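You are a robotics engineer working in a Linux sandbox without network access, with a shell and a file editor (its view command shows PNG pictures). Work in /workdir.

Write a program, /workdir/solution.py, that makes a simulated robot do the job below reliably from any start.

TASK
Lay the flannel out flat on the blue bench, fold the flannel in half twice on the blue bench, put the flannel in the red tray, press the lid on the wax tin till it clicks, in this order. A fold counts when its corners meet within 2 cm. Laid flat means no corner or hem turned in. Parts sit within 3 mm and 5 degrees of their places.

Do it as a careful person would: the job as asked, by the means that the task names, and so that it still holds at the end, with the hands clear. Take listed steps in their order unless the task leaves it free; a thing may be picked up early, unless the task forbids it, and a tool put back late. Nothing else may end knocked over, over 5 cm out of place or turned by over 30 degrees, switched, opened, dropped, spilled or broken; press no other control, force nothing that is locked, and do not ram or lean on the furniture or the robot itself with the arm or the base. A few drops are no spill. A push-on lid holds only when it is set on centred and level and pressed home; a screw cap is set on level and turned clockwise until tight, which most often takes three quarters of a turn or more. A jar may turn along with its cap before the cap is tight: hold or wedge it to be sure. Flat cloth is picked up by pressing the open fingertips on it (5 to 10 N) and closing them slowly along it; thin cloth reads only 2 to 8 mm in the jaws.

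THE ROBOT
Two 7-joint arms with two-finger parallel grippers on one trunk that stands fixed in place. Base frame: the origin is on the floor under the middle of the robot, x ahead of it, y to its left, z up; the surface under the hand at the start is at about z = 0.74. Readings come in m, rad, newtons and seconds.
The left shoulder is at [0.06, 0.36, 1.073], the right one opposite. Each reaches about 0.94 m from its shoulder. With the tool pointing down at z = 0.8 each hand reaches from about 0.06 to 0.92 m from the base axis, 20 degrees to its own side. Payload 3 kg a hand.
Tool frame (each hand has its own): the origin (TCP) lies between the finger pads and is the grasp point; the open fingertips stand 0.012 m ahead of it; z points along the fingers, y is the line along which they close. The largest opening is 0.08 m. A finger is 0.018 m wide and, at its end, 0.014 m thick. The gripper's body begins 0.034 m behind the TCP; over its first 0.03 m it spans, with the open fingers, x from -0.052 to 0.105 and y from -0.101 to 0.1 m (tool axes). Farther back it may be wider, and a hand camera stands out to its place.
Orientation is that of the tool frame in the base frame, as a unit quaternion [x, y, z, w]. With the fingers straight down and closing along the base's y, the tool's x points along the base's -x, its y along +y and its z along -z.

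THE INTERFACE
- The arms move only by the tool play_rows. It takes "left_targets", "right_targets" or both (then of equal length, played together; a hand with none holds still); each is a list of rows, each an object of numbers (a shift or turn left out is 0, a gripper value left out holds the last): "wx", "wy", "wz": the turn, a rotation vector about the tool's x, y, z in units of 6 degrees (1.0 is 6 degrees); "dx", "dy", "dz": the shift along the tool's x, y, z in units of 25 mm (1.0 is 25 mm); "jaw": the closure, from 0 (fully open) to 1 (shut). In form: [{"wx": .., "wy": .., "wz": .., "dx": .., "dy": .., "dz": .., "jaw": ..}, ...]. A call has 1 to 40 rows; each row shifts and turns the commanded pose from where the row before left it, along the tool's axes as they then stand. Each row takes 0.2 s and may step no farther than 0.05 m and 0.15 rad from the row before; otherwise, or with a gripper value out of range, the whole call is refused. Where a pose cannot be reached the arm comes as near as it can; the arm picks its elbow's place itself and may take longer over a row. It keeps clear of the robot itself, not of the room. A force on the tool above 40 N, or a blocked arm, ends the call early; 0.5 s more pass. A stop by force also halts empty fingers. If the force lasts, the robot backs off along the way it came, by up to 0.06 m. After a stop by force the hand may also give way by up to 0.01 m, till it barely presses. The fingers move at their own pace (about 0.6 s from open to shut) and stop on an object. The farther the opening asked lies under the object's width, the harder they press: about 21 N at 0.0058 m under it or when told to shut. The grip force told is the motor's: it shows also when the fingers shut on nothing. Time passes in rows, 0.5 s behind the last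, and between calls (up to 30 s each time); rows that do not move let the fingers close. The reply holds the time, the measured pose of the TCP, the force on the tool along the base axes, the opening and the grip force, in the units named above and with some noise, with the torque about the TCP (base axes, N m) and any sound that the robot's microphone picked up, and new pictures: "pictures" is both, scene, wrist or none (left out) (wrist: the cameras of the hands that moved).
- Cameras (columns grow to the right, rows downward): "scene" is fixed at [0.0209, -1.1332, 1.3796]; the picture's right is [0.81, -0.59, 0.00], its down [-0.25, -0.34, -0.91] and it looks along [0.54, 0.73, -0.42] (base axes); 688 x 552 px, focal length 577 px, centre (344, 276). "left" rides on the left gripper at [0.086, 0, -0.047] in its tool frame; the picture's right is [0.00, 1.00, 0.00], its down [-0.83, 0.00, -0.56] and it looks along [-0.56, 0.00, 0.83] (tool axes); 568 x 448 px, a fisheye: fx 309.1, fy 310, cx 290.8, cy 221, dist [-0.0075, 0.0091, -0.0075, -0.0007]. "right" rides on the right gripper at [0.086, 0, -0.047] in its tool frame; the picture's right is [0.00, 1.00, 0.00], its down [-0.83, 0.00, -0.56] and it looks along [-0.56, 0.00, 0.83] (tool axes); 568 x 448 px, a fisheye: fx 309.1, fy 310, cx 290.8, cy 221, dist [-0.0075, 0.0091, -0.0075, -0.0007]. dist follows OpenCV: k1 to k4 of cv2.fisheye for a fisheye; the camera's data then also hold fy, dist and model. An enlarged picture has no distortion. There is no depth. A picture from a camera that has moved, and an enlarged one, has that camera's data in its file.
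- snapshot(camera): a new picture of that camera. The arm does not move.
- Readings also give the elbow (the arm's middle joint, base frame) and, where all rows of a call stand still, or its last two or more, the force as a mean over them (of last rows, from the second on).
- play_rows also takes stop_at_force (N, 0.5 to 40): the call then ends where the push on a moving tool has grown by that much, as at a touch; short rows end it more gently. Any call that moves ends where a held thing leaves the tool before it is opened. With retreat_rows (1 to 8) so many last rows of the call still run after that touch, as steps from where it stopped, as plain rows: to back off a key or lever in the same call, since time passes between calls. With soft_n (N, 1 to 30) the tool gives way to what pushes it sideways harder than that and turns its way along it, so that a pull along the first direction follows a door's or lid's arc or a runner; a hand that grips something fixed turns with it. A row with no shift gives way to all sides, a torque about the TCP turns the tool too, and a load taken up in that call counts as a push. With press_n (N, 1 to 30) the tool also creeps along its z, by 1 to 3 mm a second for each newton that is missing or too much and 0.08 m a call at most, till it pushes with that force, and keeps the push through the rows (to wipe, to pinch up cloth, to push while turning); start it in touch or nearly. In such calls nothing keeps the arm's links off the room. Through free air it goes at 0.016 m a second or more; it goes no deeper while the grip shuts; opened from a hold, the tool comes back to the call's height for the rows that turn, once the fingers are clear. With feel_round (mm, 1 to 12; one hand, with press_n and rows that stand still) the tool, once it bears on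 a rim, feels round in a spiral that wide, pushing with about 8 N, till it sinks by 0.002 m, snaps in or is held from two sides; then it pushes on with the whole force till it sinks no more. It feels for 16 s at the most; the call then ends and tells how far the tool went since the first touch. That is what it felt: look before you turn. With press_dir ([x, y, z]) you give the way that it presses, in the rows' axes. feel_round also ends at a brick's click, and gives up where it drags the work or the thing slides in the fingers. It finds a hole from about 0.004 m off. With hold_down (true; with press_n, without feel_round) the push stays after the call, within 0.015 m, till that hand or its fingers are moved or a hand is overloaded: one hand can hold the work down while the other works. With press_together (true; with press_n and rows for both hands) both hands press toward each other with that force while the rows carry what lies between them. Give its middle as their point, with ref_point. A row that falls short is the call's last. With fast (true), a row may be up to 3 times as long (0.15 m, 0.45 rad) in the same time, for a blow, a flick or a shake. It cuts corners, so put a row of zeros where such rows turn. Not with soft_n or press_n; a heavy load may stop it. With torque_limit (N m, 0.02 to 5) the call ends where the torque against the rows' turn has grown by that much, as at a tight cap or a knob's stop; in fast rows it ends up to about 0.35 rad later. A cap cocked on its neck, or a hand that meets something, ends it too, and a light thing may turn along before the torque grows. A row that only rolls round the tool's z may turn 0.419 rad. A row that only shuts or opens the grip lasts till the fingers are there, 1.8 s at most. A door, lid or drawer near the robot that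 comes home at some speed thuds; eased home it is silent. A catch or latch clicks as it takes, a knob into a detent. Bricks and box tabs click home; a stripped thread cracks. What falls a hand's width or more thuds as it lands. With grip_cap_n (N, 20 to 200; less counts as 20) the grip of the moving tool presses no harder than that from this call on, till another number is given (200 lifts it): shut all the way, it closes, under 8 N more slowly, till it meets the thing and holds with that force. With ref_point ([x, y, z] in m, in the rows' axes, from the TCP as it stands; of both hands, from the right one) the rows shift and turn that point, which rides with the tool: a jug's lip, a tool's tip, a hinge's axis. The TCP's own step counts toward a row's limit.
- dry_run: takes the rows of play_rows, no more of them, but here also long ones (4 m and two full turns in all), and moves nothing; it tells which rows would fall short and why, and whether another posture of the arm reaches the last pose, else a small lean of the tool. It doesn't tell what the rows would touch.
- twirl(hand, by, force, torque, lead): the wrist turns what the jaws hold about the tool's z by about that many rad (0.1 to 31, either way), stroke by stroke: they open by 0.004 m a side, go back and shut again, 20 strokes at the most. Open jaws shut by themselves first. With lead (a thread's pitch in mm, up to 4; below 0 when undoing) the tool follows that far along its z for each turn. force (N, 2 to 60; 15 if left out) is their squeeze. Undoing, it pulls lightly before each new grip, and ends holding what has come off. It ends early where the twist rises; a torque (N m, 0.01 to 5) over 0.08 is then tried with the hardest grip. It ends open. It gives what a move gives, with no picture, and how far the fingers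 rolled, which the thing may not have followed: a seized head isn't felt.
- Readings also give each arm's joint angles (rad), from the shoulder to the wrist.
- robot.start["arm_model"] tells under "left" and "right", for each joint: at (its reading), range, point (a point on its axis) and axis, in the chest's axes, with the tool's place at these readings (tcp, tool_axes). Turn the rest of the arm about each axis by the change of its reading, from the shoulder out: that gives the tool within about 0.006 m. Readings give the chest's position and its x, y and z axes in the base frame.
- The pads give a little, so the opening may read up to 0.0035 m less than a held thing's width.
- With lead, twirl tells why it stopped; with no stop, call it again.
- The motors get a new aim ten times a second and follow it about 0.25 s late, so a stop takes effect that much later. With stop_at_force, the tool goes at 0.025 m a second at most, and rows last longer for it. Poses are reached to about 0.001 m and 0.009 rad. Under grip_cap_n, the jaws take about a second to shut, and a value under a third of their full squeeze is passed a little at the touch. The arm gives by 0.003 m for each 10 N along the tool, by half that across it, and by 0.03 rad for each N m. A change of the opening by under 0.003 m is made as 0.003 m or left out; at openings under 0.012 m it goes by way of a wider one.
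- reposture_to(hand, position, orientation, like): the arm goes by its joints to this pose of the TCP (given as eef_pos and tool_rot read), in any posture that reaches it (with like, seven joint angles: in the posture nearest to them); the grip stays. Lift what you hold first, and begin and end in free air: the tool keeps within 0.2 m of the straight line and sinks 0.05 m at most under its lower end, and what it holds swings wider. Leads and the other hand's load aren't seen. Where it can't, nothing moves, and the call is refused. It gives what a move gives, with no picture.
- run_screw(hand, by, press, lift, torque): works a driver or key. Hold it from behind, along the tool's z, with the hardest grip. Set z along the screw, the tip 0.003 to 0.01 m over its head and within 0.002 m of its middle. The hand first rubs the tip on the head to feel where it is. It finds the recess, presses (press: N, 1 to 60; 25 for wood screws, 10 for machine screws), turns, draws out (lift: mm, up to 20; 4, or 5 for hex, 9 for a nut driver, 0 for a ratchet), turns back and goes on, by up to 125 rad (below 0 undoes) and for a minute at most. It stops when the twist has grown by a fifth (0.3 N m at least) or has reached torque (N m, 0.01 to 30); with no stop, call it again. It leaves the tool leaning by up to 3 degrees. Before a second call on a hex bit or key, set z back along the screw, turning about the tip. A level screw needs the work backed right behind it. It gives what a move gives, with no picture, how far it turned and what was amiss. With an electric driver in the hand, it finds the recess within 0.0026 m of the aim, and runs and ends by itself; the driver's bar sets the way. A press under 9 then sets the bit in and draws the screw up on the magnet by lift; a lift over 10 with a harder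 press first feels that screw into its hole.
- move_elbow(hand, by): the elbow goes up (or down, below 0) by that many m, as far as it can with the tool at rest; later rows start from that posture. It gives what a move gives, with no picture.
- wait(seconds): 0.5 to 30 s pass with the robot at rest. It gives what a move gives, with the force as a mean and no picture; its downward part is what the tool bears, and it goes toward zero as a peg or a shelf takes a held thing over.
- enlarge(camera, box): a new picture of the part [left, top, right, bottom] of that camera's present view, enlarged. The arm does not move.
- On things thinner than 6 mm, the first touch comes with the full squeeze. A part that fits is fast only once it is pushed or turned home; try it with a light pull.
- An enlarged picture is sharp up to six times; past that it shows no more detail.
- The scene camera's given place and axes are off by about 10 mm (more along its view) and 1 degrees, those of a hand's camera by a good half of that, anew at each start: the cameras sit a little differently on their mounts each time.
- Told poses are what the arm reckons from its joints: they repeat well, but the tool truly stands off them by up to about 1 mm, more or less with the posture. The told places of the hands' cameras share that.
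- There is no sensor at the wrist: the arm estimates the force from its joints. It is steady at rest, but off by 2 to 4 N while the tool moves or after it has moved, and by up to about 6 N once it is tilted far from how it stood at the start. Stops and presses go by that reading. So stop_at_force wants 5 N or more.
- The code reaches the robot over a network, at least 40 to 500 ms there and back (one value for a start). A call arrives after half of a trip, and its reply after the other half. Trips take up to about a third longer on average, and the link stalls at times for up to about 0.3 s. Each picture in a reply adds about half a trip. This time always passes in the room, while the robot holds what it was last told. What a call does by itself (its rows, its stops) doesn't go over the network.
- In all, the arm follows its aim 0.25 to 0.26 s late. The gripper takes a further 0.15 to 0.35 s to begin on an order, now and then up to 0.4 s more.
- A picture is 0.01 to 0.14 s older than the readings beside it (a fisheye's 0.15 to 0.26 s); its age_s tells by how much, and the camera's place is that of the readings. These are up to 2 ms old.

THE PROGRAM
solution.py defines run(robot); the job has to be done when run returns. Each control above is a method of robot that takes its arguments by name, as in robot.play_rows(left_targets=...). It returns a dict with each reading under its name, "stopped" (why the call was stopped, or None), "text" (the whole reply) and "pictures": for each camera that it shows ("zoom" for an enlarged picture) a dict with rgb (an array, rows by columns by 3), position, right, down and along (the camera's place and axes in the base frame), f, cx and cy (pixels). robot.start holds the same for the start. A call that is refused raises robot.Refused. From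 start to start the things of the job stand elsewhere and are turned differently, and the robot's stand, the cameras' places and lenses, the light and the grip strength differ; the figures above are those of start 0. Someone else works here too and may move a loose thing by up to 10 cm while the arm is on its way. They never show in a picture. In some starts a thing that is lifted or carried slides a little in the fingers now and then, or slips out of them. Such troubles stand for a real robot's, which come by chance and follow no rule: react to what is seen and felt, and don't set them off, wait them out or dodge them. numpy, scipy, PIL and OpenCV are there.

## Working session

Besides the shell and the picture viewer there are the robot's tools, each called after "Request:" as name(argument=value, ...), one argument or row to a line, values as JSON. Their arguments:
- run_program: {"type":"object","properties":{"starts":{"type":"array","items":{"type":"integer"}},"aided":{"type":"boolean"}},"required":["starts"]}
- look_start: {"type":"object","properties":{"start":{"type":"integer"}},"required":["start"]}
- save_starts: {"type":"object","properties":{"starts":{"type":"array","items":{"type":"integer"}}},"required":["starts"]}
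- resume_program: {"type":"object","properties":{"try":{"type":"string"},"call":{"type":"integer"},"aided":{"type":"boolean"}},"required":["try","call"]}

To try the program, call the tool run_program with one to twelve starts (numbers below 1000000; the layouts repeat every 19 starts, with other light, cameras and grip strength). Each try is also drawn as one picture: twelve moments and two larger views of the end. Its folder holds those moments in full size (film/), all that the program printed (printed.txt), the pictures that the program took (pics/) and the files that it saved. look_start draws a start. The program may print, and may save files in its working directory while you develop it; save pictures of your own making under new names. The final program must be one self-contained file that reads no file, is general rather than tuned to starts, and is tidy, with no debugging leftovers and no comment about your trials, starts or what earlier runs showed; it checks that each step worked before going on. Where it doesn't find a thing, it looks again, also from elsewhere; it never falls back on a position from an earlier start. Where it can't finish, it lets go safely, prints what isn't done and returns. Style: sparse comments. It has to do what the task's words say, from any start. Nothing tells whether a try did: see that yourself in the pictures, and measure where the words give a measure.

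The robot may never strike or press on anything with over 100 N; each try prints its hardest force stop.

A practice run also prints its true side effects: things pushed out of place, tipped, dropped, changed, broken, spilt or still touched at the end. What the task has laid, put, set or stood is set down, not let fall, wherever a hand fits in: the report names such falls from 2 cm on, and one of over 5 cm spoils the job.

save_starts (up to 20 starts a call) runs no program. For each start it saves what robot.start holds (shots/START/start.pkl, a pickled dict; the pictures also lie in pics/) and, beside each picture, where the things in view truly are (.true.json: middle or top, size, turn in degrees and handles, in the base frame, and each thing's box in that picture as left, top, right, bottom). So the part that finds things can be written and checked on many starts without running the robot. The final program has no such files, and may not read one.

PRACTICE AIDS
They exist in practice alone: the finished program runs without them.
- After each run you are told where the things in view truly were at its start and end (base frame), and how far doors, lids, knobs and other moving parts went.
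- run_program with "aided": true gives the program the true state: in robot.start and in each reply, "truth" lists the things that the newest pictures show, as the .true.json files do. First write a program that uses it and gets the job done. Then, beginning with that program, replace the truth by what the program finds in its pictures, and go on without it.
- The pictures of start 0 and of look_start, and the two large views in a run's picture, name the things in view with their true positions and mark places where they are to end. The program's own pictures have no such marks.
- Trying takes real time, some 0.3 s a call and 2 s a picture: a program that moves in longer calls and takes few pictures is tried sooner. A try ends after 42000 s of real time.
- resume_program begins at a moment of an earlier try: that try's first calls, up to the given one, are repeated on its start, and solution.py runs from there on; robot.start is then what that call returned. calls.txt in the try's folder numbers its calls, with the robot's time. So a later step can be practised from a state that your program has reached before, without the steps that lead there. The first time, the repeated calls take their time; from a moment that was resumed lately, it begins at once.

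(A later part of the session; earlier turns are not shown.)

```bash
cd /workdir; cat src/e_job.py
```

```text
# ---------------------------------------------------------------- looking round

LOOK = 1.08
HOVER = 0.84


class Cell:
    """The robot at its bench: moves the empty hands about and keeps track of what stands where."""

    def __init__(self, robot):
        self.arms = Arms(robot)
        self.mounts = dict.fromkeys(HANDS)
        self.bench = None
        self.spot = np.array([0.55, -0.11])

    def views(self, reply):
        return [View(reply['pictures'][h], h, self.mounts[h]) for h in HANDS if h in reply['pictures']]

    def route(self, pair, z):
        """The empty hands' way to a pair, by way of a wider span where they would meet."""
        now, height = self.arms.pair(), self.arms.height()
        path, safe = [], max(height, HOVER)
        if min(self.arms.place(h)[2] for h in HANDS) < HOVER - 0.01:
            path.append(now.at(safe))
        direct = now.sweep(pair, safe, z)
        if min(body_gap(*poses.values()) for poses in direct) > min(0.02, pair.gap() - 0.001):
            return path + direct
        first, second = (p.but(span=max(p.span, 0.27)) for p in (now, pair))
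        return path + now.sweep(first, safe, safe) + first.sweep(second, safe, z) + second.sweep(pair, z, z)

    def look(self, pair, z=LOOK):
        reply = self.arms.move(*self.route(pair, z), rest=1, opening=PINCH, pictures='wrist')
        return self.views(reply if reply['pictures'] else self.arms.stay(HANDS, 1, pictures='wrist'))

    def begin(self):
        views = self.views(self.arms.state)
        views += self.look(Pair([0.40, -0.1], 0, 0.56, [0, 0]), 1.12)
        views += self.look(Pair(self.spot, 0, 0.3, [-90, 90]))
        self.mounts = calibrate(views)
        self.bench = Bench(near_edge(views[2:], BENCH)[0] + 0.008)
        self.bench.update(views[2:])
        self.find_things()
        log('BENCH', self.bench.edge, self.bench.tray, self.bench.tin, self.bench.lid)  # DBG
        pickle.dump((self.mounts, BENCH, self.bench.edge, self.bench.tray, self.bench.tin, self.bench.lid), open('cal.pkl', 'wb'))  # DBG

    def find_things(self):
        bench = self.bench
        for x, y in ((0.40, -0.1), (0.55, -0.15), (0.45, 0.0), (0.5, -0.25)):
            if all(thing is not None for thing in (bench.tray, bench.tin, bench.lid)):
                return
            bench.update(self.look(Pair([x, y], 0, 0.6, [0, 0]), 1.14))
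        if bench.tray is None:
            raise GiveUp('the tray is not to be seen')

    def survey(self, thickness=0.002):
        """The flannel as it lies, seen whole from above."""
        for shift in ((0, 0), (0, 0), (0, 0.15), (0, -0.3), (-0.12, 0.15), (0.2, 0)):
            self.spot = np.clip(self.spot + shift, [0.4, -0.3], [0.62, 0.25])
            views = self.look(Pair(self.spot, 0, 0.3, [-90, 90]))
            self.bench.update(views)
            if self.bench.tray is None:
                self.find_things()
            cloth = Cloth(views, BENCH + thickness)
            if cloth.area > 0.003:
                self.spot = cloth.middle
                if cloth.whole:
                    return cloth
        raise GiveUp('the flannel is not to be seen whole')


# ---------------------------------------------------------------- the flannel

LOOSE, FLAT, HALF, QUARTER, STOWED = range(-1, 4)
RIM, HEM, WHOLE_HEM = range(3)


class Flannel:
    def __init__(self, cell):
        self.cell, self.arms, self.bench = cell, cell.arms, cell.bench
        self.stage = LOOSE
        self.last_hold = self.last_line = None
        self.may_repeat = self.stuck = False
        self.missed = []

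    # Handling

    def touch_down(self, poses, force):
        """Lowers the fingertips to the poses' places and presses till they sink no farther."""
        arms = self.arms
        arms.move(poses, step=0.005, stop_at_force=9)
        for _ in range(6):
            before = {h: arms.place(h)[2] for h in poses}
            arms.stay(poses, 3, press_n=force)
            if all(z - arms.place(h)[2] < 0.0006 and arms.force(h)[2] > 0.4 * force for h, z in before.items()):
                break

    def slide(self, pair, force):
        """Slides the pressed fingertips, and the cloth under them, to a pair's place."""
        shifts = {h: np.r_[p[:2] - self.arms.place(h)[:2], 0] for h, p in pair.at(0).items()}
        n = int(max(map(norm, shifts.values())) / 0.005)
        if n:
            steps = {h: self.arms.rotation(h).inv().apply(shift) / 0.025 / n for h, shift in shifts.items()}
            self.arms.play({h: [dict(dx=float(d[0]), dy=float(d[1]))] * n for h, d in steps.items()}, press_n=force)

    def narrowed(self, pair):
        """The pair drawn in by as much as its pinches will take up."""
        return pair.but(span=pair.span - min(pair.slack(), max(pair.gap() - 0.014, 0)))

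    def approach(self, pair):
        return self.cell.route(pair, HOVER) + [pair.at(TOUCH), self.narrowed(pair).at(TOUCH)]

    def pinch(self, pair, cloth, hands=HANDS):
        """Presses the open fingertips on the cloth and closes them along it."""
        arms = self.arms
        if not cloth.still_there(self.cell.look(pair, HOVER), 0.015 if self.stage == LOOSE else 0.007):
            raise Mishap('the flannel has moved')
        spots = {h: pair.at(0)[h][:2] for h in hands}
        reply = arms.move(*({h: pair.at(TOUCH + z)[h] for h in hands} for z in (0.04, 0.02, 0.012)))
        if not reply['stopped']:
            self.touch_down({h: pair.at(TOUCH)[h] for h in hands}, 7)
        if reply['stopped'] or max(arms.place(h)[2] for h in hands) > TOUCH + 0.018:
            self.missed += spots.values()
            raise Mishap('something is in the way of the fingers')
        if len(hands) == 2:
            pair = self.narrowed(pair)
            self.slide(pair, 7)
        arms.jaws(hands, 0, grip_cap_n=30)
        arms.move({h: pair.at(TOUCH + 0.025)[h] for h in hands})
        weak = [h for h in hands if arms.state[h + '_gripper_force'] < 15]
        if weak:
            arms.jaws(weak, 0, grip_cap_n=40)
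        empty = [h for h in hands if h not in self.holding()]
        if empty:
            self.missed += [spots[h] for h in empty]
            raise Mishap('a pinch has missed')
        return pair

    def holding(self):
        return [h for h in HANDS if 0.0012 < self.arms.width(h) < 0.03]

    def carry(self, *path, **options):
        reply = self.arms.move(*path, **options)
        if len(self.holding()) < 2:
            raise Mishap('a hand has lost the flannel')
        if reply['stopped'] and 'stop_at_force' not in options:
            raise Mishap(reply['stopped'])
        return reply

    def tighten(self, pair, z):
        """Widens the span till the cloth is taut; returns the pair at which it just is."""
        self.carry(pair.but(span=0.45).at(z), step=0.005, stop_at_force=6)
        left, right = (self.arms.force(h)[:2] @ heading(pair.turn + 90) for h in HANDS)
        pull = max(right - left, 0) / 2
        log('TAUT', self.arms.pair().span, pull, 'was', pair.span)  # DBG
        return pair.but(span=max(self.arms.pair().span - 0.003 - min(pull / 700, 0.02), pair.span - 0.004))

    def track(self, end, way, profile):
        """(pair, z) on the way to a pair's place; the profile lists (distance to go, height)."""
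        return [(end.but(middle=end.middle - way * heading(end.turn) * d), TOUCH + z) for d, z in profile]

    def path(self, pair, z, track):
        return pair.sweep(track[0][0], z, track[0][1]) + [p.at(z) for p, z in track[1:]]

    def lay(self, track, step):
        """Drags the hanging cloth down along a track."""
        self.carry(*self.path(self.arms.pair(), self.arms.height(), track[:1]), rest=3, pictures='both')
        self.carry(*(p.at(z) for p, z in track[1:]), step=step)

    def smooth_out(self, pair):
        """Lets go with the fingertips pressed down and slides them on, which draws the pinched ridges flat."""
        self.touch_down(self.arms.pair().at(TOUCH), 5)
        self.arms.jaws(HANDS, PINCH)
        self.slide(pair, 5)

    def set_down(self):
        """Lays what the hands still hold on a free part of the bench."""
        arms, held = self.arms, self.holding()
        now = arms.pair()

        def poses(pair, z):
            return {h: pair.at(z if h in held else max(z, HOVER))[h] for h in HANDS}

        if held and min(arms.place(h)[2] for h in held) < TOUCH + 0.045:
            arms.move({h: np.r_[arms.place(h)[:2], TOUCH + 0.012, arms.pose(h)[3], 0] for h in held}, stop_at_force=12)
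        elif held:
            span = min(now.span, 0.28) if len(held) == 2 else 0.28
            sites = self.bench.sites(now.but(span=span), (0.33, 0.3), [0], [1], [(0.15, 0.1), (0.15, -0.1)])
            if not sites:
                raise GiveUp('no room within reach on the bench')
            end = sites[0][0]
            self.cell.spot = end.middle - [0.13, 0]
            end = end.but(middle=end.middle - [0.03, np.mean([SIDE[h] for h in held]) * span / 2])
            top, low, last = self.track(end, 1, [(0.23, 0.45), (0.02, 0.04), (0, 0.018)])
            arms.move(now.at(top[1]), *now.sweep(top[0], top[1], top[1]), rest=2)
            arms.move(poses(*low), poses(*last), step=0.035)
            self.last_hold = self.last_line = None
        if min(map(arms.width, HANDS)) < PINCH - 0.005:
            arms.jaws(HANDS, PINCH)

    # Spreading

    def fresh(self, spot):
        return all(norm(spot - miss) > 0.018 for miss in self.missed[-6:])

    def holds(self, cloth):
        """Holds as (kind, grasp, other grasp), the best first."""
        found = [(merit - 1, RIM, a, b) for merit, a, b in rim_holds(cloth)]
        if cloth.area > 0.4 * CLOTH ** 2:
            found += [(merit, WHOLE_HEM if merit > 0.85 else HEM, a, b) for merit, a, b in hem_holds(cloth)]
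        ranked = []
        for merit, kind, a, b in found:
            # The edge that was held last may be a fold; the one that hung free is a hem.
            again = self.last_line is not None and max(to_segment(g[0], *self.last_line) for g in (a, b)) < 0.06
            repeat = self.may_repeat and kind == WHOLE_HEM and cloth.area > 0.88 * CLOTH ** 2
            if self.fresh(a[0]) and self.fresh(b[0]) and (repeat or not again):
                ranked.append((merit - 0.25 * again, kind, again, a, b))
        return [hold[1:] for hold in sorted(ranked, key=lambda hold: -hold[0])]

    def choose_hold(self, cloth):
        """The best pair to pinch with that the arms can take, its kind and whether it was held last."""
        tried = []
        for kind, again, a, b in self.holds(cloth):
            pair = self.bench.fitting(cloth, a, b)
            if pair is None or len(tried) > 12 or any(pair.like(other) for other in tried):
                continue
            if self.arms.can(*self.approach(pair), self.narrowed(pair).at(TOUCH + 0.22)):
                log('HOLD', ('rim', 'hem', 'whole')[kind], 'again' * bool(again), a, b, pair.turn, pair.span, pair.yaws)  # DBG
                return pair, kind, again
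            tried.append(pair)
        return None, None, False

    def shake_out(self, cloth):
        """Lifts the flannel with one hand, so that it falls open, and lays it down anew."""
        sharp = [t.point for t in sorted(cloth.tips, key=lambda t: t.angle)][:1] or [cloth.middle]
        grasps = [grasp for _, grasp in rim_grasps(cloth) if self.fresh(grasp[0])]
        for spot, closing in sorted(grasps, key=lambda grasp: norm(grasp[0] - sharp[0])):
            for hand in sorted(HANDS, key=lambda h: -spare_reach(h, spot, TOUCH)):
                yaws = [wrap(bearing(closing) - 90 + 70 * SIDE[h], 180) - 70 * SIDE[h] if h == hand else -90 * SIDE[h] for h in HANDS]
                pair = Pair(spot - [0, SIDE[hand] * 0.14], 0, 0.28, yaws)
                if spare_reach(hand, spot, TOUCH) > 0 and self.bench.fingers_fit(pair.at(0)[hand]) and pair.clear():
                    self.draw(cloth, pair)  # DBG
                    log('HOLD shake', hand)  # DBG
                    self.pinch(pair, cloth, [hand])
                    self.arms.move(pair.at(TOUCH + 0.2))
                    self.stuck = False
                    return self.set_down()
        raise GiveUp('the flannel is out of reach')

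    def spreading_track(self, end, way, over_edge):
        """Draws the hanging cloth over the bench's edge, or else lets it touch down with the longest run-up."""
        across = abs(np.sin(np.radians(end.yaws))).min()
        last = 0.02 + (GATHER + 0.01) * across
        landing = [(last + 0.02 - 0.028 * across, 0.035), (last, 0.008)]
        to_edge = (end.middle[0] - self.bench.edge + abs(heading(end.turn)[1]) * end.span / 2) / heading(end.turn)[0]
        if over_edge:
            gap = to_edge + 0.05
            return self.track(end, way, [(gap, 0.37), (gap, 0.25), (gap, 0.14), (gap - 0.05, 0.12), (gap - 0.15, 0.075)] + landing)
        for run_up in np.arange(0.48 if way < 0 else min(0.44, to_edge + 0.01), 0.2, -0.01):
            track = self.track(end, way, [(run_up, 0.325), (0.3 * run_up + 0.7 * last, 0.125)] + landing)
            if self.bench.in_reach(track[0][0].at(track[0][1])):
                break
        return track

    def spread(self, cloth):
        """Lifts the flannel with both hands, pulls it taut and lays it out behind them."""
        pair, kind, again = (None, None, False) if self.stuck else self.choose_hold(cloth)
        if pair is None:
            return self.shake_out(cloth)
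        self.draw(cloth, pair)  # DBG
        # A hem is laid down with the same face up, or it would be turned over.
        way = 1 if kind == RIM else -int(np.sign((cloth.middle - pair.middle) @ heading(pair.turn)))
        over_edge = way > 0 and (kind != RIM or cloth.area > 0.62 * CLOTH ** 2)
        pair = self.pinch(pair, cloth)
        high = TOUCH + 0.37
        lifted = pair.but(middle=(pair.middle + cloth.middle) / 2)
        level = pair.but(middle=[0.55, -0.1], turn=0)
        self.carry(pair.at(TOUCH + 0.06), lifted.at(TOUCH + 0.22), *lifted.sweep(level, TOUCH + 0.3, high))
        level = self.tighten(level, high)
        lead = BESIDE + GATHER * abs(np.sin(np.radians(pair.yaws))).min()
        trailing = [(CLOTH - lead - BESIDE, s * 0.13) for s in (1, -1)]
        for end, _ in (site for span in np.arange(level.span, 0.12, -0.04) for site in self.bench.sites(
                level.but(span=span), (CLOTH, CLOTH), [0, 4, -4, 8, -8, 13, -13, 19, -19], [way], trailing, lead, 0.12)):
            track = self.spreading_track(end, way, over_edge)
            if self.arms.can(*self.path(level, high, track)):
                break
        else:
            raise Mishap('no room to spread the flannel')
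        log('LAY way', way, 'edge' * bool(over_edge), end.middle, end.turn, 'from', track[0][0].middle)  # DBG
        self.lay(track, 0.03)
        if kind == RIM:
            self.arms.jaws(HANDS, PINCH)
        else:
            self.smooth_out(end.but(span=end.span + end.slack() + 0.006))
        self.cell.spot = end.middle - way * heading(end.turn) * 0.15
        self.last_hold, self.last_line = kind, [p[:2] for p in end.at(0).values()]
        self.may_repeat = kind == WHOLE_HEM and not again
        self.missed = []

    # Folding

    def plan_fold(self, cloth, corners):
        """The pair on the piece's middle line and the track along which it is laid down."""
        middles = (corners + np.roll(corners, -1, 0)) / 2
        half = CLOTH / 2
        if self.stage == FLAT:
            lines, width, inner_bend = [middles[::2], middles[1::2]], CLOTH, 0.003
            turns, ways = [70, 78, 62, 86, -70, -78, -62], [1, -1]
            then = [(half - 2 * BESIDE, 0), (0, 0)]
        else:
            lines, width, inner_bend = [middles[::2]], half, 0.005
            turns, ways = [0, -10, 10, -20, 20, -30, 30], [-1]
            then = [(0.03, s * (half / 2 - BESIDE)) for s in (1, -1)]
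        for a, b in sorted(lines, key=lambda line: abs(line[0, 0] - line[1, 0])):
            inward, across = unit(b - a) * BESIDE, heading(bearing(b - a) + 90)
            pair = self.bench.fitting(cloth, (a + inward, across), (b - inward, across))
            for end, way in self.bench.sites(pair, (half, width), turns, ways, then) if pair else ():
                # The half that comes to lie on top takes the inner bend, so it is given less.
                start = pair.but(middle=pair.middle - way * heading(pair.turn) * inner_bend)
                track = self.track(end, way, [(0.215, 0.185), (0.19, 0.15), (0.14, 0.11), (0.015, 0.016), (0, 0.009)])
                path = self.approach(start) + [start.at(TOUCH + 0.21)] + self.path(start, TOUCH + 0.21, track)
                if self.bench.in_reach(track[0][0].at(track[0][1])) and self.arms.can(*path):
                    return start, track
        return None, None

    def fold(self, cloth, corners):
        """Lifts the piece by its middle line, so that both halves hang together, and lays it down."""
        pair, track = self.plan_fold(cloth, corners)
        if pair is None:
            self.stage, self.stuck = LOOSE, self.stage > FLAT
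            return self.spread(cloth)
        self.draw(cloth, pair)  # DBG
        log('HOLD fold', self.stage, pair.middle, pair.turn, 'to', track[-1][0].middle, track[-1][0].turn)  # DBG
        self.pinch(pair, cloth)
        self.carry(pair.at(TOUCH + 0.21), step=0.035)
        self.lay(track, 0.02)
        self.arms.jaws(HANDS, 0.04)
        self.cell.spot = (track[0][0].middle + 2 * track[-1][0].middle) / 3
        self.last_hold = self.last_line = None

    def stow(self, cloth, corners):
        """Carries the folded flannel into the tray by the edge nearest the robot."""
        self.bench.tray = None
        self.cell.find_things()
        k = np.argmin((corners + np.roll(corners, -1, 0))[:, 0])
        a, b, c, d = np.roll(corners, -k, 0)
        along, across = unit(b - a), unit(c + d - a - b)
        pair = self.bench.fitting(cloth, *((p + along * shift + across * (BEYOND + 0.004), across) for p, shift in ((a, BESIDE), (b, -BESIDE))))
        if pair is None:
            raise GiveUp('the folded flannel is out of reach')
        self.draw(cloth, pair)  # DBG
        log('HOLD stow', pair.middle, pair.turn)  # DBG
        self.pinch(pair, cloth)
        self.carry(pair.but(middle=pair.middle + heading(pair.turn) * 0.05).at(TOUCH + 0.18), step=0.03)
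        tray, turn = self.bench.tray
        above = pair.but(middle=tray, turn=turn)
        views = self.cell.views(self.carry(*self.arms.pair().sweep(above, TOUCH + 0.18, TOUCH + 0.2), rest=2, pictures='both'))
        *seen, share = self.bench.find_tray(views)
        if share > 0.35 and norm(seen[0] - tray) > 0.02:
            tray, turn = self.bench.tray = tuple(seen)
        end = pair.but(middle=tray - heading(turn) * (CLOTH / 4 - BEYOND - 0.004), turn=turn)
        self.lay(self.track(end, -1, [(0.145, 0.16), (0.14, 0.125), (0.12, 0.095), (0.025, 0.035), (GATHER, 0.02)]), 0.015)
        self.smooth_out(end)
        self.cell.spot = tray

    def assess(self, cloth):
        """How far the flannel has come, and its corners."""
        in_tray = self.bench.to_tray(cloth.line).max() < -0.003
        for stage in sorted({FLAT, max(self.stage, FLAT), self.stage + 1}, reverse=True):
            corners = folded(cloth, min(stage, QUARTER))
            if corners is not None and in_tray == (stage == STOWED) and corners[:, 0].min() > self.bench.edge - 0.003:
                return stage, corners
        return LOOSE, None

    def do(self):
        for _ in range(MOST):
            cloth = self.cell.survey(0.002 * max(1, self.stage + 2))
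            before = self.stage
            self.stage, corners = self.assess(cloth)
            log('STAGE', self.stage, 'call', self.arms.count, 'area %.2f' % (cloth.area / CLOTH ** 2))  # DBG
            if self.stage == STOWED:
                self.draw(cloth)  # DBG
                return
            if CYCLE: self.stage = LOOSE  # DBG
            # Where the hem that was held came up double, or a fold is off, the layers have to be parted.
            self.stuck |= self.stage == LOOSE and (self.last_hold in (HEM, WHOLE_HEM) or before > LOOSE) and cloth.area < 0.62 * CLOTH ** 2
            if self.stuck and before > LOOSE: break  # DBG
            self.last_hold = None
            try:
                if self.stage == LOOSE:
                    self.spread(cloth)
                elif self.stage == QUARTER:
                    self.stow(cloth, corners)
                else:
                    self.fold(cloth, corners)
            except Mishap as mishap:
                log('MISHAP', mishap)  # DBG
                self.set_down()
        cloth = self.cell.survey(); self.draw(cloth); folded(cloth, 0)  # DBG
        raise GiveUp('the flannel would not come right')

    def draw(self, cloth, pair=None):  # DBG
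        self.drawn = getattr(self, 'drawn', 0) + 1  # DBG
        g = Grid([0.25, -0.48 + 0.17 * (self.stage == STOWED)], [0.9, 0.25 + 0.17 * (self.stage == STOWED)], 0.0013)  # DBG
        v = cloth.views[0]  # DBG
        im = g.warp(v, cloth.z, v.rgb)[0][..., ::-1].copy()  # DBG
        at = lambda p: tuple(int(round(a)) for a in g.cell(p))  # DBG
        [cv2.circle(im, at(p), 0, (0, 0, 0)) for p in cloth.line[::4]]  # DBG
        [cv2.putText(im, '%d' % t.angle, at(t.point), 0, 0.45, (0, 255, 0) if t.square else (255, 255, 255)) for t in cloth.tips]  # DBG
        [cv2.line(im, *map(at, fingertips(p)), (0, 0, 255) if h == 'right' else (255, 0, 0), 2) for h, p in (pair.at(0).items() if pair else [])]  # DBG
        [cv2.drawMarker(im, at(np.array(p)), (255, 0, 255), cv2.MARKER_CROSS, 7) for p in self.arms.truth.get('flannel', {}).get('own_corners', [])]  # DBG
        cv2.imwrite('d%02d_%03d.png' % (self.drawn, self.arms.count), im)  # DBG
        log('STATE', self.drawn, 'call', self.arms.count, 'area %.2f' % (cloth.area / CLOTH ** 2), [(round(t.angle), round(t.blunt * 1e3, 1), round(t.wavy * 1e3, 2), t.square and (cloth.hem(t, -1), cloth.hem(t, 1))) for t in cloth.tips])  # DBG
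```

```bash
cd /workdir; cat src/d_plan.py; cat dev/m1.py dev/which.py dev/build.sh
```

```text
# ---------------------------------------------------------------- planning

# A grasp is a spot and the direction along which the fingers close. It lies this far from an edge
# that runs beside the fingers, and this far from one that the outer finger stands on.
BESIDE, BEYOND = 0.012, PINCH / 2 + 0.0105


class Bench:
    """What is known of the bench: its near edge and where the tray, the tin and the lid stand."""

    grid = Grid([0.2, -0.78], [1.02, 0.52], 0.002)

    def __init__(self, edge):
        self.edge = edge
        self.tray = self.tin = self.lid = None

    def update(self, views):
        """Takes in new views; forgets the tray's place where they speak against it."""
        right_side = Grid([self.edge, -0.75], [0.92, 0.15], 0.002)
        for name, spot, height, least in (('lid', spot_lid, LID_HEIGHT, 0.06), ('tin', spot_tin, TIN_HEIGHT, 0.2)):
            place, score = max((spot(v, right_side, BENCH + height) for v in views), key=lambda found: found[1])
            if score > least:
                setattr(self, name, place)
        middle, turn, share = self.find_tray(views)
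        if share > 0.85:
            self.tray = middle, turn
        elif share > 0.12 and self.tray and abs(middle - self.tray[0])[int(share < 0.4):].max() > 0.025:
            self.tray = None
        if self.tray:
            self.map_room()

    def find_tray(self, views):
        return find_tray(views, Grid([self.edge, -0.3], [1.0, 0.6], 0.002))

    def map_room(self):
        """Maps the room for cloth on the bench, and for fingers, which also fit into the tray."""
        to_tray = self.to_tray(self.grid.xy)
        small = [norm(self.grid.xy - p) - LID_RADIUS for p in (self.tin, self.lid) if p is not None]
        self.room = np.minimum.reduce([to_tray] + small)
        self.finger_room = np.minimum.reduce([np.abs(to_tray + 0.007) - 0.007, self.grid.xy[..., 0] - self.edge + 0.005] + small)

    def to_tray(self, xy):
        middle, turn = self.tray
        d = np.abs((xy - middle) @ heading(np.array([turn, turn + 90])).T) - TRAY_SIZE / 2
        return norm(np.maximum(d, 0)) + np.minimum(d.max(-1), 0)

    def fingers_fit(self, p):
        tips = p[:2] + np.outer(np.linspace(-1, 1, 5), (PINCH / 2 + 0.008) * heading(p[3] + 90))
        return self.grid.read(self.finger_room, tips).min() > 0.014

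    def in_reach(self, poses):
        """Whether the hands get there, and keep off the wall behind the bench."""
        return all(p[0] < self.edge + BENCH_DEPTH - 0.13 and spare_reach(h, p[:2], p[2], leaning(h, p)[4]) > 0
                   for h, p in poses.items())

    def sites(self, pair, size, turns, ways, then, lead=BESIDE, run_up=0.05):
        """Where to let go of a piece that is dragged along way * heading(turn), as (pair, way), the best first.

        size is the piece's length and width, lead how far it reaches ahead of the hands; then are
        the two spots (behind the hands, to their left) that are likely to be pinched next.
        """
        length, width = size
        middles = Grid([self.edge, -0.45], [min(0.84, self.edge + BENCH_DEPTH - 0.14), 0.12], 0.006).xy.reshape(-1, 2)
        across = np.linspace(-width / 2, width / 2, 10)
        piece = np.array([(u, v) for u in np.linspace(lead - length, lead, 10) for v in across])
        trail = np.array([(lead - length - u, v) for u in np.arange(0.025, run_up + 0.01, 0.025) for v in across])
        fingers = []
        for hand, yaw in zip(HANDS, pair.yaws):
            outward = SIDE[hand] * (pair.span + pair.slack() * np.array([0, 1])) / 2
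            fingers += [(u, v) + t * heading(yaw + 90) for u in (0, -0.025, -0.05) for v in outward for t in (-0.031, 0, 0.031)]
        found = []
        for turn, way in ((turn, way) for turn in turns for way in ways):
            axes = np.array([way * heading(turn), heading(turn + 90)])
            later = sorted(np.array(then) * [-1, 1] @ axes, key=lambda p: -p[1])
            spare, gap = [], []
            for left, right in (np.outer([1, -1], (pair.span + pair.slack()) / 2 * axes[1]), later):
                left, right = middles + left, middles + right
                spare.append(np.minimum(spare_reach('left', left, TOUCH), spare_reach('right', right, TOUCH)))
                gap.append(arm_gap(left, right) - np.minimum(0.165, norm(left - right) - 0.006))
            for hand in HANDS:
                start = middles - (length + 0.05) * axes[0] + SIDE[hand] * pair.span / 2 * axes[1]
                spare[1] = np.minimum(spare[1], np.max([spare_reach(hand, start, TOUCH + length, lean) for lean in (-30, 0, 30)], 0))
            ok = np.flatnonzero((spare[0] > 0.002) & (gap[0] > -0.02))
            spots = middles[ok, None] + np.array(fingers) @ axes
            ok = ok[np.minimum(self.grid.read(self.room, spots), spots[..., 0] - self.edge + 0.012).min(1) > 0.014]
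            if not len(ok):
                continue
            spots = middles[ok, None] + piece @ axes
            room = np.minimum(self.grid.read(self.room, spots), spots[..., 0] - self.edge - 0.008)
            swept = self.grid.read(self.room, middles[ok, None] + trail @ axes).min(1)
            score = (ease(room.min(1), 0.012) + np.minimum(room, 0).sum(1) / 0.05 + 0.5 * ease(swept, 0.012)
                     + 0.3 * ease(spare[0][ok], 0.015) + 0.3 * ease(spare[1][ok], 0.015)
                     + 0.3 * ease(gap[0][ok], 0.01) + 0.4 * ease(gap[1][ok], 0.004)
                     - 0.004 * abs(abs(turn) - turns[0]) - 1.5 * spots[..., 0].min(1))
            k = np.argmax(score)
            found.append((score[k], pair.but(middle=middles[ok[k]], turn=turn), way))
            found[-1][1].__class__.told = {**getattr(Pair, 'told', {}), (turn, way): (score[k], middles[ok[k]], turn, way, pair.span, 'room', room[k].min(), swept[k], 'spare', spare[0][ok[k]], spare[1][ok[k]], 'gap', gap[0][ok[k]], gap[1][ok[k]])}  # DBG
        [log('SITE', *[a if isinstance(a, str) else np.round(a, 3) for a in Pair.told[p.turn, w]]) for _, p, w in sorted(found, key=lambda site: -site[0])[:1]]  # DBG
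        return [site[1:] for site in sorted(found, key=lambda site: -site[0])]

    def fitting(self, cloth, *grasps):
        """The pair that takes two grasps, if the arms can."""
        grasps = sorted(grasps, key=lambda grasp: -grasp[0][1])
        poses = [pose(spot, TOUCH, bearing(closing) - 90) for spot, closing in grasps]
        if not all(spare_reach(h, p[:2], TOUCH) > 0.001 and cloth.under(p) > 0.004 and self.fingers_fit(p) for h, p in zip(HANDS, poses)):
            return None
        pair = Pair.of(*poses)
        # Each camera points away from the other hand, or at the robot.
        pair.yaws = wrap(pair.yaws + [70, -70], 180) - [70, -70]
        return pair if pair.clear() and pair.but(span=pair.span - 0.8 * pair.slack()).clear() else None


def ease(margin, scale):
    """Rises with a margin and levels off at 0 once there is plenty of it."""
    x = margin / scale
    return np.where(x > 0, -np.exp(-np.abs(x)), x - 1)


def corner_grasps(tip, way):
    """The grasps at a corner that close along and across the hem that runs the given way."""
    hem, side = tip.arms[way], tip.arms[-way]
    return (tip.point + hem * BEYOND + side * BESIDE, hem), (tip.point + hem * BESIDE + side * BEYOND, side)


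def hem_holds(cloth):
    """Holds on a hem that runs from a clean corner, as (merit, grasp, other grasp)."""
    n = len(cloth.line)
    for tip in (t for t in cloth.tips if t.square):
        for way in (-1, 1):
            run = cloth.hem(tip, way)
            for end in cloth.tips:
                length = (end.index - tip.index) * way % n
                if end.square and length < run + 15 and abs(length / 1000 - CLOTH) < 0.03:
                    merit = 1.0 - 200 * (tip.wavy + end.wavy) + min(run, 330) / 1000
                    for i, a in enumerate(corner_grasps(tip, way)):
                        for j, b in enumerate(corner_grasps(end, -way)):
                            yield merit - (0.4 if i != j else 0.1 * (i != PREFER)), a, b
            for length in range(min(run, 330) - 35, 160, -10):
                k = (tip.index + way * length) % n
                inward = heading(bearing(cloth.along[k]) + 90)
                merit = length / 1000 + min(cloth.hem(tip, -way), 100) / 2000
                for i, a in enumerate(corner_grasps(tip, way)):
                    yield merit - 0.01 * i, a, (cloth.line[k] + inward * BESIDE, cloth.along[k])


def rim_grasps(cloth):
    """Grasps just inside the outline, as (merit, grasp); those at corners are best."""
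    ends = [(t.index, 0.08 if t.square else 0.02) for t in cloth.tips] + [(k, 0) for k in range(0, len(cloth.line), 40)]
    inside = cloth.grid.xy[::2, ::2][cloth.depth[::2, ::2] > 0.009]
    for k, bonus in ends:
        near = inside[norm(inside - cloth.line[k]) < 0.06]
        for closing in heading(np.arange(0, 180, 30)):
            tips = near[:, None] + np.outer([-1, 1], (PINCH / 2 + 0.003) * closing)
            fit = near[cloth.grid.read(cloth.depth, tips).min(1) > 0.009]
            if len(fit):
                away = norm(fit - cloth.line[k])
                yield bonus - away.min(), (fit[away.argmin()], closing)


def rim_holds(cloth):
    """Holds well apart on the rim; on a wide footprint, both on one side of it."""
    grasps = list(rim_grasps(cloth))
    for i, (merit, a) in enumerate(grasps):
        for other, b in grasps[:i]:
            apart = norm(a[0] - b[0])
            if 0.13 < apart < 0.36:
                athwart = max(cloth.grid.read(cloth.depth, (a[0] + b[0]) / 2) - 0.04, 0) * (cloth.area > 0.62 * CLOTH ** 2)
                yield 0.3 * min(apart, 0.28) + merit + other - 3 * athwart, a, b


def folded(cloth, folds):
    """The footprint's corners, a long side first, if it is that of the flannel laid flat and folded so many times."""
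    corners, stray = cloth.quad()
    sides = norm(np.roll(corners, -1, 0) - corners)
    first = int(sides[1::2].sum() > sides[::2].sum())
    corners, sides = np.roll(corners, -first, 0), np.roll(sides, -first)
    blunt = max(norm(cloth.line - c).min() for c in corners)
    off = sides - CLOTH * np.tile([(1, 1), (1, 0.5), (0.5, 0.5)][folds], 2)
    skew = abs(norm(corners[0] - corners[2]) - norm(corners[1] - corners[3]))
    log('SHAPE', folds, 'off', off, 'stray %.4f blunt %.4f skew %.4f area %.3f' % (stray, blunt, skew, cloth.area / CLOTH ** 2), corners.round(3).tolist())  # DBG
    fine = -0.016 < off.min() and off.max() < 0.012 and stray < 0.01 and skew < 0.025 and blunt < (0.008, 0.012, 0.012)[folds]
    return corners if fine else None
MOST, PREFER, CYCLE = 9, 0, False


def run(robot):
    global MOST, PREFER, CYCLE
    cell = Cell(robot)
    PREFER = which(robot) % 2
    try:
        cell.begin()
        Flannel(cell).do()
        Lid(cell).do()
    except GiveUp as e:
        print('gave up', e)


KEYS = [(0.5847, 0.115), (0.5722, 0.1718), (0.5816, 0.1137), (0.4813, 0.0634), (0.6199, 0.1471), (0.6268, 0.1057), (0.6459, 0.1606), (0.4825, 0.0512), (0.5894, 0.1276), (0.5793, 0.1137), (0.4796, 0.0727), (0.6338, 0.1458), (0.6662, 0.1665), (0.4823, 0.0551), (0.4063, 0.0585), (0.6693, 0.185), (0.4093, 0.0336), (0.5542, 0.1802), (0.638, 0.2705), (0.5147, 0.1275)]
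def which(robot):
    d = norm(np.array(KEYS) - robot.start['left_eef_pos'][:2])
    return int(d.argmin()) if d.min() < 0.002 else -1
#!/bin/bash
cd /workdir; F=""; for n in "$@"; do F="$F dev/$n.py"; done; cat src/[a-f]_*.py $F > solution.py; python3 -m py_compile solution.py && wc -l solution.py
```

```bash
cd /workdir; cat src/c_find.py src/b_vis.py
```

```text
# ---------------------------------------------------------------- finding things

def around(image, radius, n=16):
    """The image's values on a circle round each cell."""
    size = image.shape[::-1]
    return np.array([cv2.warpAffine(image, np.float32([[1, 0, -u], [0, 1, -v]]), size, borderMode=cv2.BORDER_REPLICATE)
                     for u, v in radius * heading(np.arange(n) * 360 / n)])


def best_cell(score, grid, seen, radius):
    score = np.where(shrink(seen, radius / grid.step), cv2.GaussianBlur(score, (0, 0), 0.8), -1)
    _, best, _, cell = cv2.minMaxLoc(score)
    return grid.at(cell), best


def spot_lid(view, grid, z):
    """The place of the lid's pale ring on the level z, and how well it shows."""
    light, seen = grid.warp(view, z, np.log(view.rgb[..., 0].astype(np.float32) + 20))
    inner, ring, outer = (around(light, (LID_RING + d) / grid.step) for d in (-0.006, 0, 0.0055))
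    return best_cell(np.sort(ring - np.maximum(inner, outer), 0)[3:9].mean(0), grid, seen, 0.02)


def spot_tin(view, grid, z):
    """The place of the amber wax on the level z, and how well it shows."""
    yellow, seen = grid.warp(view, z, tones(view, 0.6)[0])
    yellow = np.clip(yellow, -0.05, 0.25)
    inner, outer = (around(yellow, (TIN_RADIUS + d) / grid.step) for d in (-0.007, 0.006))
    step = np.minimum(inner, np.minimum(inner.min(0), yellow) + 0.05) - outer
    return best_cell(np.sort(step, 0)[3:9].mean(0), grid, seen, 0.025)


def find_tray(views, grid):
    """The square that takes in most red and least of the bench: middle, turn and the share of it seen red."""
    red, blue = np.zeros((2,) + grid.shape, np.float32)
    for view in views:
        yellowness, redness = tones(view, 0.7)
        r, g, b = cv2.split(view.rgb.astype(np.float32))
        masks = (redness > 0.12) & (g - b < 0.3 * (r - g)) & (r > 40), (yellowness < -0.03) & (redness < 0.02) & (b > 45)
        *masks, seen = grid.warp(view, BENCH + TRAY_RIM, *np.float32(masks), lowest=view.above_fingers)
        red, blue = np.maximum(red, masks[0] * seen), np.maximum(blue, masks[1] * seen)
    evidence, side = red * (1 - blue) - 0.5 * blue, round(TRAY_SIZE / grid.step) | 1

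    def fit(turn):
        square = cv2.warpAffine(np.pad(np.ones((side, side), np.float32), side // 4),
                                cv2.getRotationMatrix2D((side // 2 + side // 4,) * 2, turn, 1), (side + side // 4 * 2,) * 2)
        _, best, _, cell = cv2.minMaxLoc(cv2.filter2D(evidence, -1, square, borderType=cv2.BORDER_CONSTANT))
        return best / side ** 2 - 2e-5 * abs(turn), tuple(grid.at(cell)), turn

    turn = max(map(fit, range(-42, 46, 6)))[2]
    share, middle, turn = max(map(fit, range(turn - 3, turn + 4)))
    log('TRAY %.2f' % share, np.array(middle), turn)  # DBG
    return np.array(middle), turn, share


def near_edge(views, z):
    """The x of the bench's edge on the robot's side, and how well it shows."""
    grid = Grid([0.15, -0.6], [0.55, 0.3], 0.002)
    steps = []
    for view in views:
        light, seen = grid.warp(view, z, np.log(view.rgb.astype(np.float32) + 15))
        step = np.zeros(grid.shape)
        step[2:-2] = np.abs(light[4:] - light[:-4]).mean(2)
        steps.append(np.ma.array(step, mask=~shrink(seen, 3)))
    steps = np.ma.concatenate(steps, 1)
    profile = np.where(steps.count(1) > 100, np.ma.median(steps, 1).filled(0), 0)
    strong = np.flatnonzero((profile > 0.5 * profile.max()) & (profile == maximum_filter1d(profile, 9)))
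    return grid.low[0] + strong[-1] * grid.step, profile.max()


def cloth_share(view):
    """For each pixel, how far it is flannel: 0.5 on the outline."""
    yellow, red = tones(view, 0.6)
    sure = largest((yellow > 0.33) & (red < 0.2))
    n, labels = cv2.connectedComponents(shrink((yellow > 0.14) & (red < 0.2), 1).astype(np.uint8), connectivity=4)
    core = (np.bincount(labels[sure], minlength=n) > 30)[labels] & (labels > 0)
    if core.sum() < 50:
        return np.zeros(yellow.shape, np.float32)
    _, g, b = cv2.split(cv2.GaussianBlur(view.rgb.astype(np.float32), (0, 0), 0.6))
    inner, near = shrink(core, 1), grow(core, 4)
    high, low = (local_mean(g - b, mask, 4) for mask in (inner, ~near))
    return np.maximum(np.clip((g - b - low) / np.maximum(high - low, 15), 0, 1) * near, inner).astype(np.float32)


def outline(mask, grid):
    """The mask's outer border as points 1 mm apart, anticlockwise seen from above."""
    found = cv2.findContours(mask.astype(np.uint8), cv2.RETR_EXTERNAL, cv2.CHAIN_APPROX_NONE)[0]
    p = gaussian_filter1d(grid.at(max(found, key=len)[:, 0]), 1.0, axis=0, mode='wrap')
    if cross(p, np.roll(p, -1, 0)).sum() < 0:
        p = p[::-1]
    p = np.vstack([p, p[:1]])
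    s = np.r_[0, np.cumsum(norm(np.diff(p, axis=0)))]
    t = np.arange(0, s[-1], 0.001)
    return np.c_[np.interp(t, s, p[:, 0]), np.interp(t, s, p[:, 1])]


class Tip:
    """A convex point of an outline; arms run back and ahead from it."""

    def __init__(self, line, index):
        n = len(line)
        back, ahead = (fit_line(line[(index + way * np.arange(3, 20)) % n]) for way in (-1, 1))
        self.index = index
        self.arms = {-1: back[1], 1: ahead[1]}
        self.angle = np.degrees(np.arccos(np.clip(back[1] @ ahead[1], -1, 1)))
        self.point = meet(back, ahead) if 40 < self.angle < 140 else line[index]
        self.blunt = norm(line[(index + np.arange(-4, 5)) % n] - self.point).min()
        self.wavy = max(back[2], ahead[2])
        self.square = 78 < self.angle < 106 and self.blunt < 0.003 and self.wavy < 0.00045


class Cloth:
    """The flannel's footprint: what all the views that cover a spot show as flannel."""

    def __init__(self, views, z):
        self.z = z
        shares = [cloth_share(v) for v in views]
        spots = np.vstack([v.hit(np.argwhere(s > 0.5)[::23, ::-1], z)[:, :2] for v, s in zip(views, shares)])
        spots = spots[norm(spots - [0.6, -0.1]) < 0.8]
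        self.area, self.whole = 0.0, False
        self.views = views  # DBG
        if len(spots) < 20:
            return
        self.grid = Grid(spots.min(0) - 0.03, spots.max(0) + 0.03, 0.001)
        share, covered = np.ones(self.grid.shape, np.float32), np.zeros(self.grid.shape, bool)
        for view, s in zip(views, shares):
            s, seen = self.grid.warp(view, z, s, lowest=view.above_fingers)
            share = np.where(seen, np.minimum(share, s), share)
            covered |= seen
        self.mask = largest((share > 0.5) & covered)
        self.area = self.mask.sum() * 1e-6
        if self.area < 0.003:
            return
        self.whole = not (grow(self.mask, 2) & ~covered).any()
        self.middle = self.grid.xy[self.mask].mean(0)
        self.depth = cv2.distanceTransform(self.mask.astype(np.uint8), cv2.DIST_L2, 3) * 0.001
        self.line = line = outline(self.mask, self.grid)
        a, b = line - np.roll(line, 9, 0), np.roll(line, -9, 0) - line
        self.along = unit(a + b)
        self.bend = gaussian_filter1d(np.arctan2(cross(a, b), (a * b).sum(1)), 1.0, mode='wrap')
        peaks = (self.bend > 0.6) & (self.bend == maximum_filter1d(self.bend, 13, mode='wrap'))
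        self.tips = [Tip(line, i) for i in np.flatnonzero(peaks)]

    def still_there(self, views, margin):
        """Whether newer views still show flannel all over the footprint."""
        for view in views:
            yellow, seen = self.grid.warp(view, self.z, tones(view, 1.0)[0], lowest=view.above_fingers)
            bare = (self.depth > margin) & seen & (yellow < 0)
            bare.sum() > 50 and log('BARE', bare.sum())  # DBG
            if bare.sum() > 300:
                return False
        return True

    def hem(self, tip, way):
        """How many mm the outline runs on from a tip without a sharp turn."""
        ahead = (tip.index + way * np.arange(14, 380)) % len(self.line)
        heads = self.along[ahead] * way
        so_far = unit(self.line[ahead] - tip.point)
        off = (heads * so_far).sum(1) < np.cos(np.radians(32))
        off[:-8] &= off[8:]
        return 14 + (int(np.argmax(off)) if off.any() else len(off))

    def under(self, p):
        """How far inside the outline both open fingertips come down."""
        return self.grid.read(self.depth, fingertips(p)).min()

    def quad(self):
        """The corners of the four straight sides that fit the outline best, and how far it strays from them."""
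        box = cv2.boxPoints(cv2.minAreaRect((self.line * 1000).astype(np.float32))).astype(float) / 1000
        corners = box if cross(box[1] - box[0], box[2] - box[1]) > 0 else box[::-1]
        for _ in range(2):
            away = np.array([to_segment(self.line, a, b) for a, b in zip(corners, np.roll(corners, -1, 0))])
            plain = norm(self.line[:, None] - corners).min(1) > 0.012
            sides = [self.line[plain & (away.argmin(0) == k)] for k in range(4)]
            if min(map(len, sides)) < 20:
                return corners, 1.0
            lines = [fit_line(side) for side in sides]
            corners = np.array([meet(lines[k - 1], lines[k]) for k in range(4)])
        away = np.array([to_segment(self.line, a, b) for a, b in zip(corners, np.roll(corners, -1, 0))])
        return corners, away.min(0).max()


def fingertips(p):
    return p[:2] + np.outer([-1, 1], (PINCH / 2 + 0.003) * heading(p[3] + 90))


def fit_ring(view, image, rough, z, radius, edge):
    """The circle (x, y, radius) of a bright ring, or of a bright disc's edge, on the level z, or None."""
    rays = heading(np.arange(0, 360, 5.0))
    radii = radius + np.arange(-0.005, 0.005, 0.0001)
    circle = np.r_[rough, radius]
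    for _ in range(2):
        spots = circle[:2] + radii[:, None] * rays[:, None]
        uv = view.project(np.dstack([spots, np.full(spots.shape[:2], z)])).astype(np.float32)
        profile = cv2.remap(image, uv[..., 0], uv[..., 1], cv2.INTER_LINEAR)
        strength = gaussian_filter1d(-profile if edge else profile, 5, axis=1, order=int(edge), mode='nearest')
        rim = spots[np.arange(len(rays)), strength.argmax(1)]
        circle = least_squares(lambda c: (norm(rim - c[:2]) - c[2]) / 0.0002, circle, loss='cauchy', x_scale=0.001).x
    scatter = np.median(abs(norm(rim - circle[:2]) - circle[2]))
    log('RING', circle, scatter.round(5))  # DBG
    return circle if scatter < 0.0005 and abs(circle[2] - radius) < 0.003 else None


def find_lid(view, near, z, within=0.11):
    rough, score = spot_lid(view, Grid(near - within, near + within, 0.001), z)
    return fit_ring(view, view.rgb[..., 0].astype(np.float32), rough, z, LID_RING, False) if score > 0.06 else None


def find_tin(view, near, z, within=0.11):
    rough, score = spot_tin(view, Grid(near - within, near + within, 0.001), z)
    return fit_ring(view, tones(view, 0.6)[0], rough, z, TIN_RADIUS - 0.001, True) if score > 0.15 else None


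# ---------------------------------------------------------------- cameras

class View:
    """A hand camera's picture with its lens; mount corrects the told place (shift, turn) in the camera's axes."""

    def __init__(self, picture, hand, mount=None):
        self.rgb = np.ascontiguousarray(picture['rgb'])
        self.hand = hand
        self.k = np.array(picture['dist']) if picture.get('model') == 'fisheye' else None
        self.f = np.array([picture['f'], picture.get('fy', picture['f'])])
        self.c = np.array([picture['cx'], picture['cy']])
        self.above_fingers = self.c[1] + 0.29 * self.f[1]
        self.told_place = np.array(picture['position'], float)
        self.told_axes = Rotation.from_matrix(np.c_[picture['right'], picture['down'], picture['along']]).as_matrix()
        self.correct(np.zeros(6) if mount is None else mount)

    def correct(self, mount):
        self.place = self.told_place + self.told_axes @ mount[:3]
        self.axes = self.told_axes @ Rotation.from_rotvec(mount[3:6]).as_matrix()

    def bend(self, t):
        t2 = t * t
        return t * (1 + t2 * (self.k[0] + t2 * (self.k[1] + t2 * (self.k[2] + t2 * self.k[3]))))

    def project(self, points):
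        q = (np.asarray(points, float) - self.place) @ self.axes
        if self.k is None:
            scale = 1 / np.maximum(q[..., 2], 1e-6)
        else:
            r = np.hypot(q[..., 0], q[..., 1]) + 1e-12
            t = np.arctan2(r, q[..., 2])
            scale = np.where(t < 1.3, self.bend(t), 9.0) / r
        return q[..., :2] * scale[..., None] * self.f + self.c

    def rays(self, pixels):
        n = (np.asarray(pixels, float) - self.c) / self.f
        r = norm(n) + 1e-12
        t = np.arctan(r) if self.k is None else r.copy()
        for _ in range(0 if self.k is None else 4):
            t += r - self.bend(t)
        return np.concatenate([n * (np.sin(t) / r)[..., None], np.cos(t)[..., None]], -1) @ self.axes.T

    def hit(self, pixels, z):
        d = self.rays(pixels)
        return self.place + d * ((z - self.place[2]) / np.minimum(d[..., 2], -1e-3))[..., None]


class Grid:
    """A level raster over the bench; rows run along x, columns along y."""

    def __init__(self, low, high, step):
        self.low, self.step = np.array(low, float), step
        self.shape = tuple(np.ceil((np.array(high) - self.low) / step).astype(int))
        self.xy = self.low + np.stack(np.mgrid[:self.shape[0], :self.shape[1]], -1) * step

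    def at(self, cells):
        return self.low + np.asarray(cells, float)[..., ::-1] * self.step

    def cell(self, xy):
        return ((np.asarray(xy, float)[..., :2] - self.low) / self.step)[..., ::-1]

    def read(self, image, xy):
        c = np.rint(self.cell(xy)).astype(int)
        return image[np.clip(c[..., 1], 0, self.shape[0] - 1), np.clip(c[..., 0], 0, self.shape[1] - 1)]

    def warp(self, view, z, *images, lowest=None):
        """The images as seen from above on the level z, and where they cover the raster."""
        uv = view.project(np.dstack([self.xy, np.full(self.shape, z)])).astype(np.float32)
        h, w = view.rgb.shape[:2]
        seen = (uv[..., 0] > 1) & (uv[..., 0] < w - 2) & (uv[..., 1] > 1) & (uv[..., 1] < (lowest or h - 2))
        return (*(cv2.remap(image, uv[..., 0], uv[..., 1], cv2.INTER_LINEAR) for image in images), seen)


def tones(view, blur):
    """Yellowness and redness, both nearly independent of the brightness."""
    r, g, b = cv2.split(cv2.GaussianBlur(view.rgb.astype(np.float32), (0, 0), blur) + 6)
    return ((r + g) / 2 - b) / ((r + g) / 2 + b), (r - g) / (r + g)


def disc(radius):
    return cv2.getStructuringElement(cv2.MORPH_ELLIPSE, (2 * int(radius) + 1,) * 2)


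def grow(mask, radius):
    return cv2.dilate(mask.astype(np.uint8), disc(radius)) > 0


def shrink(mask, radius):
    return cv2.erode(mask.astype(np.uint8), disc(radius)) > 0


def largest(mask):
    n, labels, stats, _ = cv2.connectedComponentsWithStats(mask.astype(np.uint8), connectivity=4)
    return labels == 1 + np.argmax(stats[1:, 4]) if n > 1 else np.zeros(mask.shape, bool)


def local_mean(image, mask, sigma):
    w = mask.astype(np.float32)
    return cv2.GaussianBlur(image * w, (0, 0), sigma) / (cv2.GaussianBlur(w, (0, 0), sigma) + 1e-6)


def grain(view, grid, z):
    """The bench's fine mottling as seen from above, and where it is to be seen."""
    yellow, red = tones(view, 1.5)
    blue = ((yellow < -0.045) & (red < 0.02) & (view.rgb.max(2) > 45)).astype(np.float32)
    light, blue, seen = grid.warp(view, z, np.log(view.rgb.astype(np.float32).sum(2) + 10), blue)
    ok = shrink((blue > 0.99) & seen, 4).astype(np.float32)
    return np.clip((local_mean(light, ok, 1.0) - local_mean(light, ok, 5)) * ok, -0.03, 0.03), ok


def match_grain(views, grid, z, reach):
    """Rows of (view, other view, likeness, pixel, other pixel) for patches of the bench that two views share."""
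    maps = [grain(v, grid, z) for v in views]
    half, found = 20, []
    edge = half + reach
    cover = [cv2.blur(ok, (2 * half + 1,) * 2) for _, ok in maps]
    spots = [(i, j) for i in range(edge, grid.shape[0] - edge, 26) for j in range(edge, grid.shape[1] - edge, 26)]
    for a, b in ((a, b) for a in range(len(views)) for b in range(a)):
        for i, j in spots:
            if min(cover[a][i, j], cover[b][i, j]) < 0.85:
                continue
            score = cv2.matchTemplate(maps[b][0][i - edge:i + edge + 1, j - edge:j + edge + 1],
                                      maps[a][0][i - half:i + half + 1, j - half:j + half + 1], cv2.TM_CCOEFF_NORMED)
            _, best, _, (u, v) = cv2.minMaxLoc(score)
            if best < 0.3 or not (0 < u < 2 * reach and 0 < v < 2 * reach):
                continue
            du, dv = ((p - m) / (2 * (2 * best - p - m) + 1e-9) for m, p in
                      ((score[v, u - 1], score[v, u + 1]), (score[v - 1, u], score[v + 1, u])))
            here, there = grid.at([[j, i], [j + u + du - reach, i + v + dv - reach]])
            found.append((a, b, best, *views[a].project([*here, z]), *views[b].project([*there, z])))
    return np.array(found).reshape(-1, 7)


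def calibrate(views):
    """The mounts of both hand cameras, from how their views of the bench's grain fit together."""
    grid = Grid([0.2, -0.8], [1.05, 0.6], 0.002)
    spread = np.array(([0.005] * 3 + [0.01] * 3) * 2)
    x = np.zeros(12)

    def mount(x):
        mounts = dict(zip(HANDS, (x * spread).reshape(2, 6)))
        for v in views:
            v.correct(mounts[v.hand])
        return mounts

    def gaps(x):
        mount(x)
        out = np.zeros((len(pairs), 2))
        for n, v in enumerate(views):
            for side, sign in ((0, 1), (1, -1)):
                pick = pairs[:, side] == n
                out[pick] += sign * v.hit(pairs[pick, 3 + 2 * side:5 + 2 * side], BENCH)[:, :2]
        return out * pairs[:, 2:3]

    for reach, scale in ((20, 0.003), (8, 0.001), (3, 0.0006)):
        mount(x)
        pairs = match_grain(views, grid, BENCH, reach)
        if len(pairs) < 30:
            break
        x = least_squares(lambda x: np.r_[gaps(x).ravel() / scale, 0.6 * x], x, loss='cauchy').x
    log('CAL', len(pairs), (norm(gaps(x)) < 0.001).sum(), repr(x * spread))  # DBG
    return mount(x)
```

```bash
cd /workdir; python3 dev/dm.py 012 200 10; python3 -c "
from PIL import Image; print(Image.open('tmp/m.png').size)"; cat dev/dm.py dev/lg.sh
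```

```text
(2000, 2136)
import sys,glob,cv2,os
sys.path.insert(0,'/workdir'); from mont import mont
r=sys.argv[1]; w=int(sys.argv[2]) if len(sys.argv)>2 else 300
rows=[sorted(glob.glob(d+'/d[0-9]*.png')) for d in sorted(glob.glob(f'/workdir/runs/{r}*'))]
n=int(sys.argv[3]) if len(sys.argv)>3 else max(map(len,rows))
import numpy as np
ims=[];lab=[]
for row in rows:
    for k in range(-(-len(row)//n)*n):
        if k<len(row): ims.append(row[k]); lab.append(row[k].split('/')[-2][9:]+' '+os.path.basename(row[k])[:-4])
        else: ims.append(np.zeros((10,100,3),np.uint8)); lab.append('')
cv2.imwrite('/workdir/tmp/m.png',mont(ims,n,w,lab))
#!/bin/bash
sed -E 's/play_rows |real=[^ ]+ |stop=None //g; s/ +/ /g' "$@" | cut -c1-${W:-230}
```

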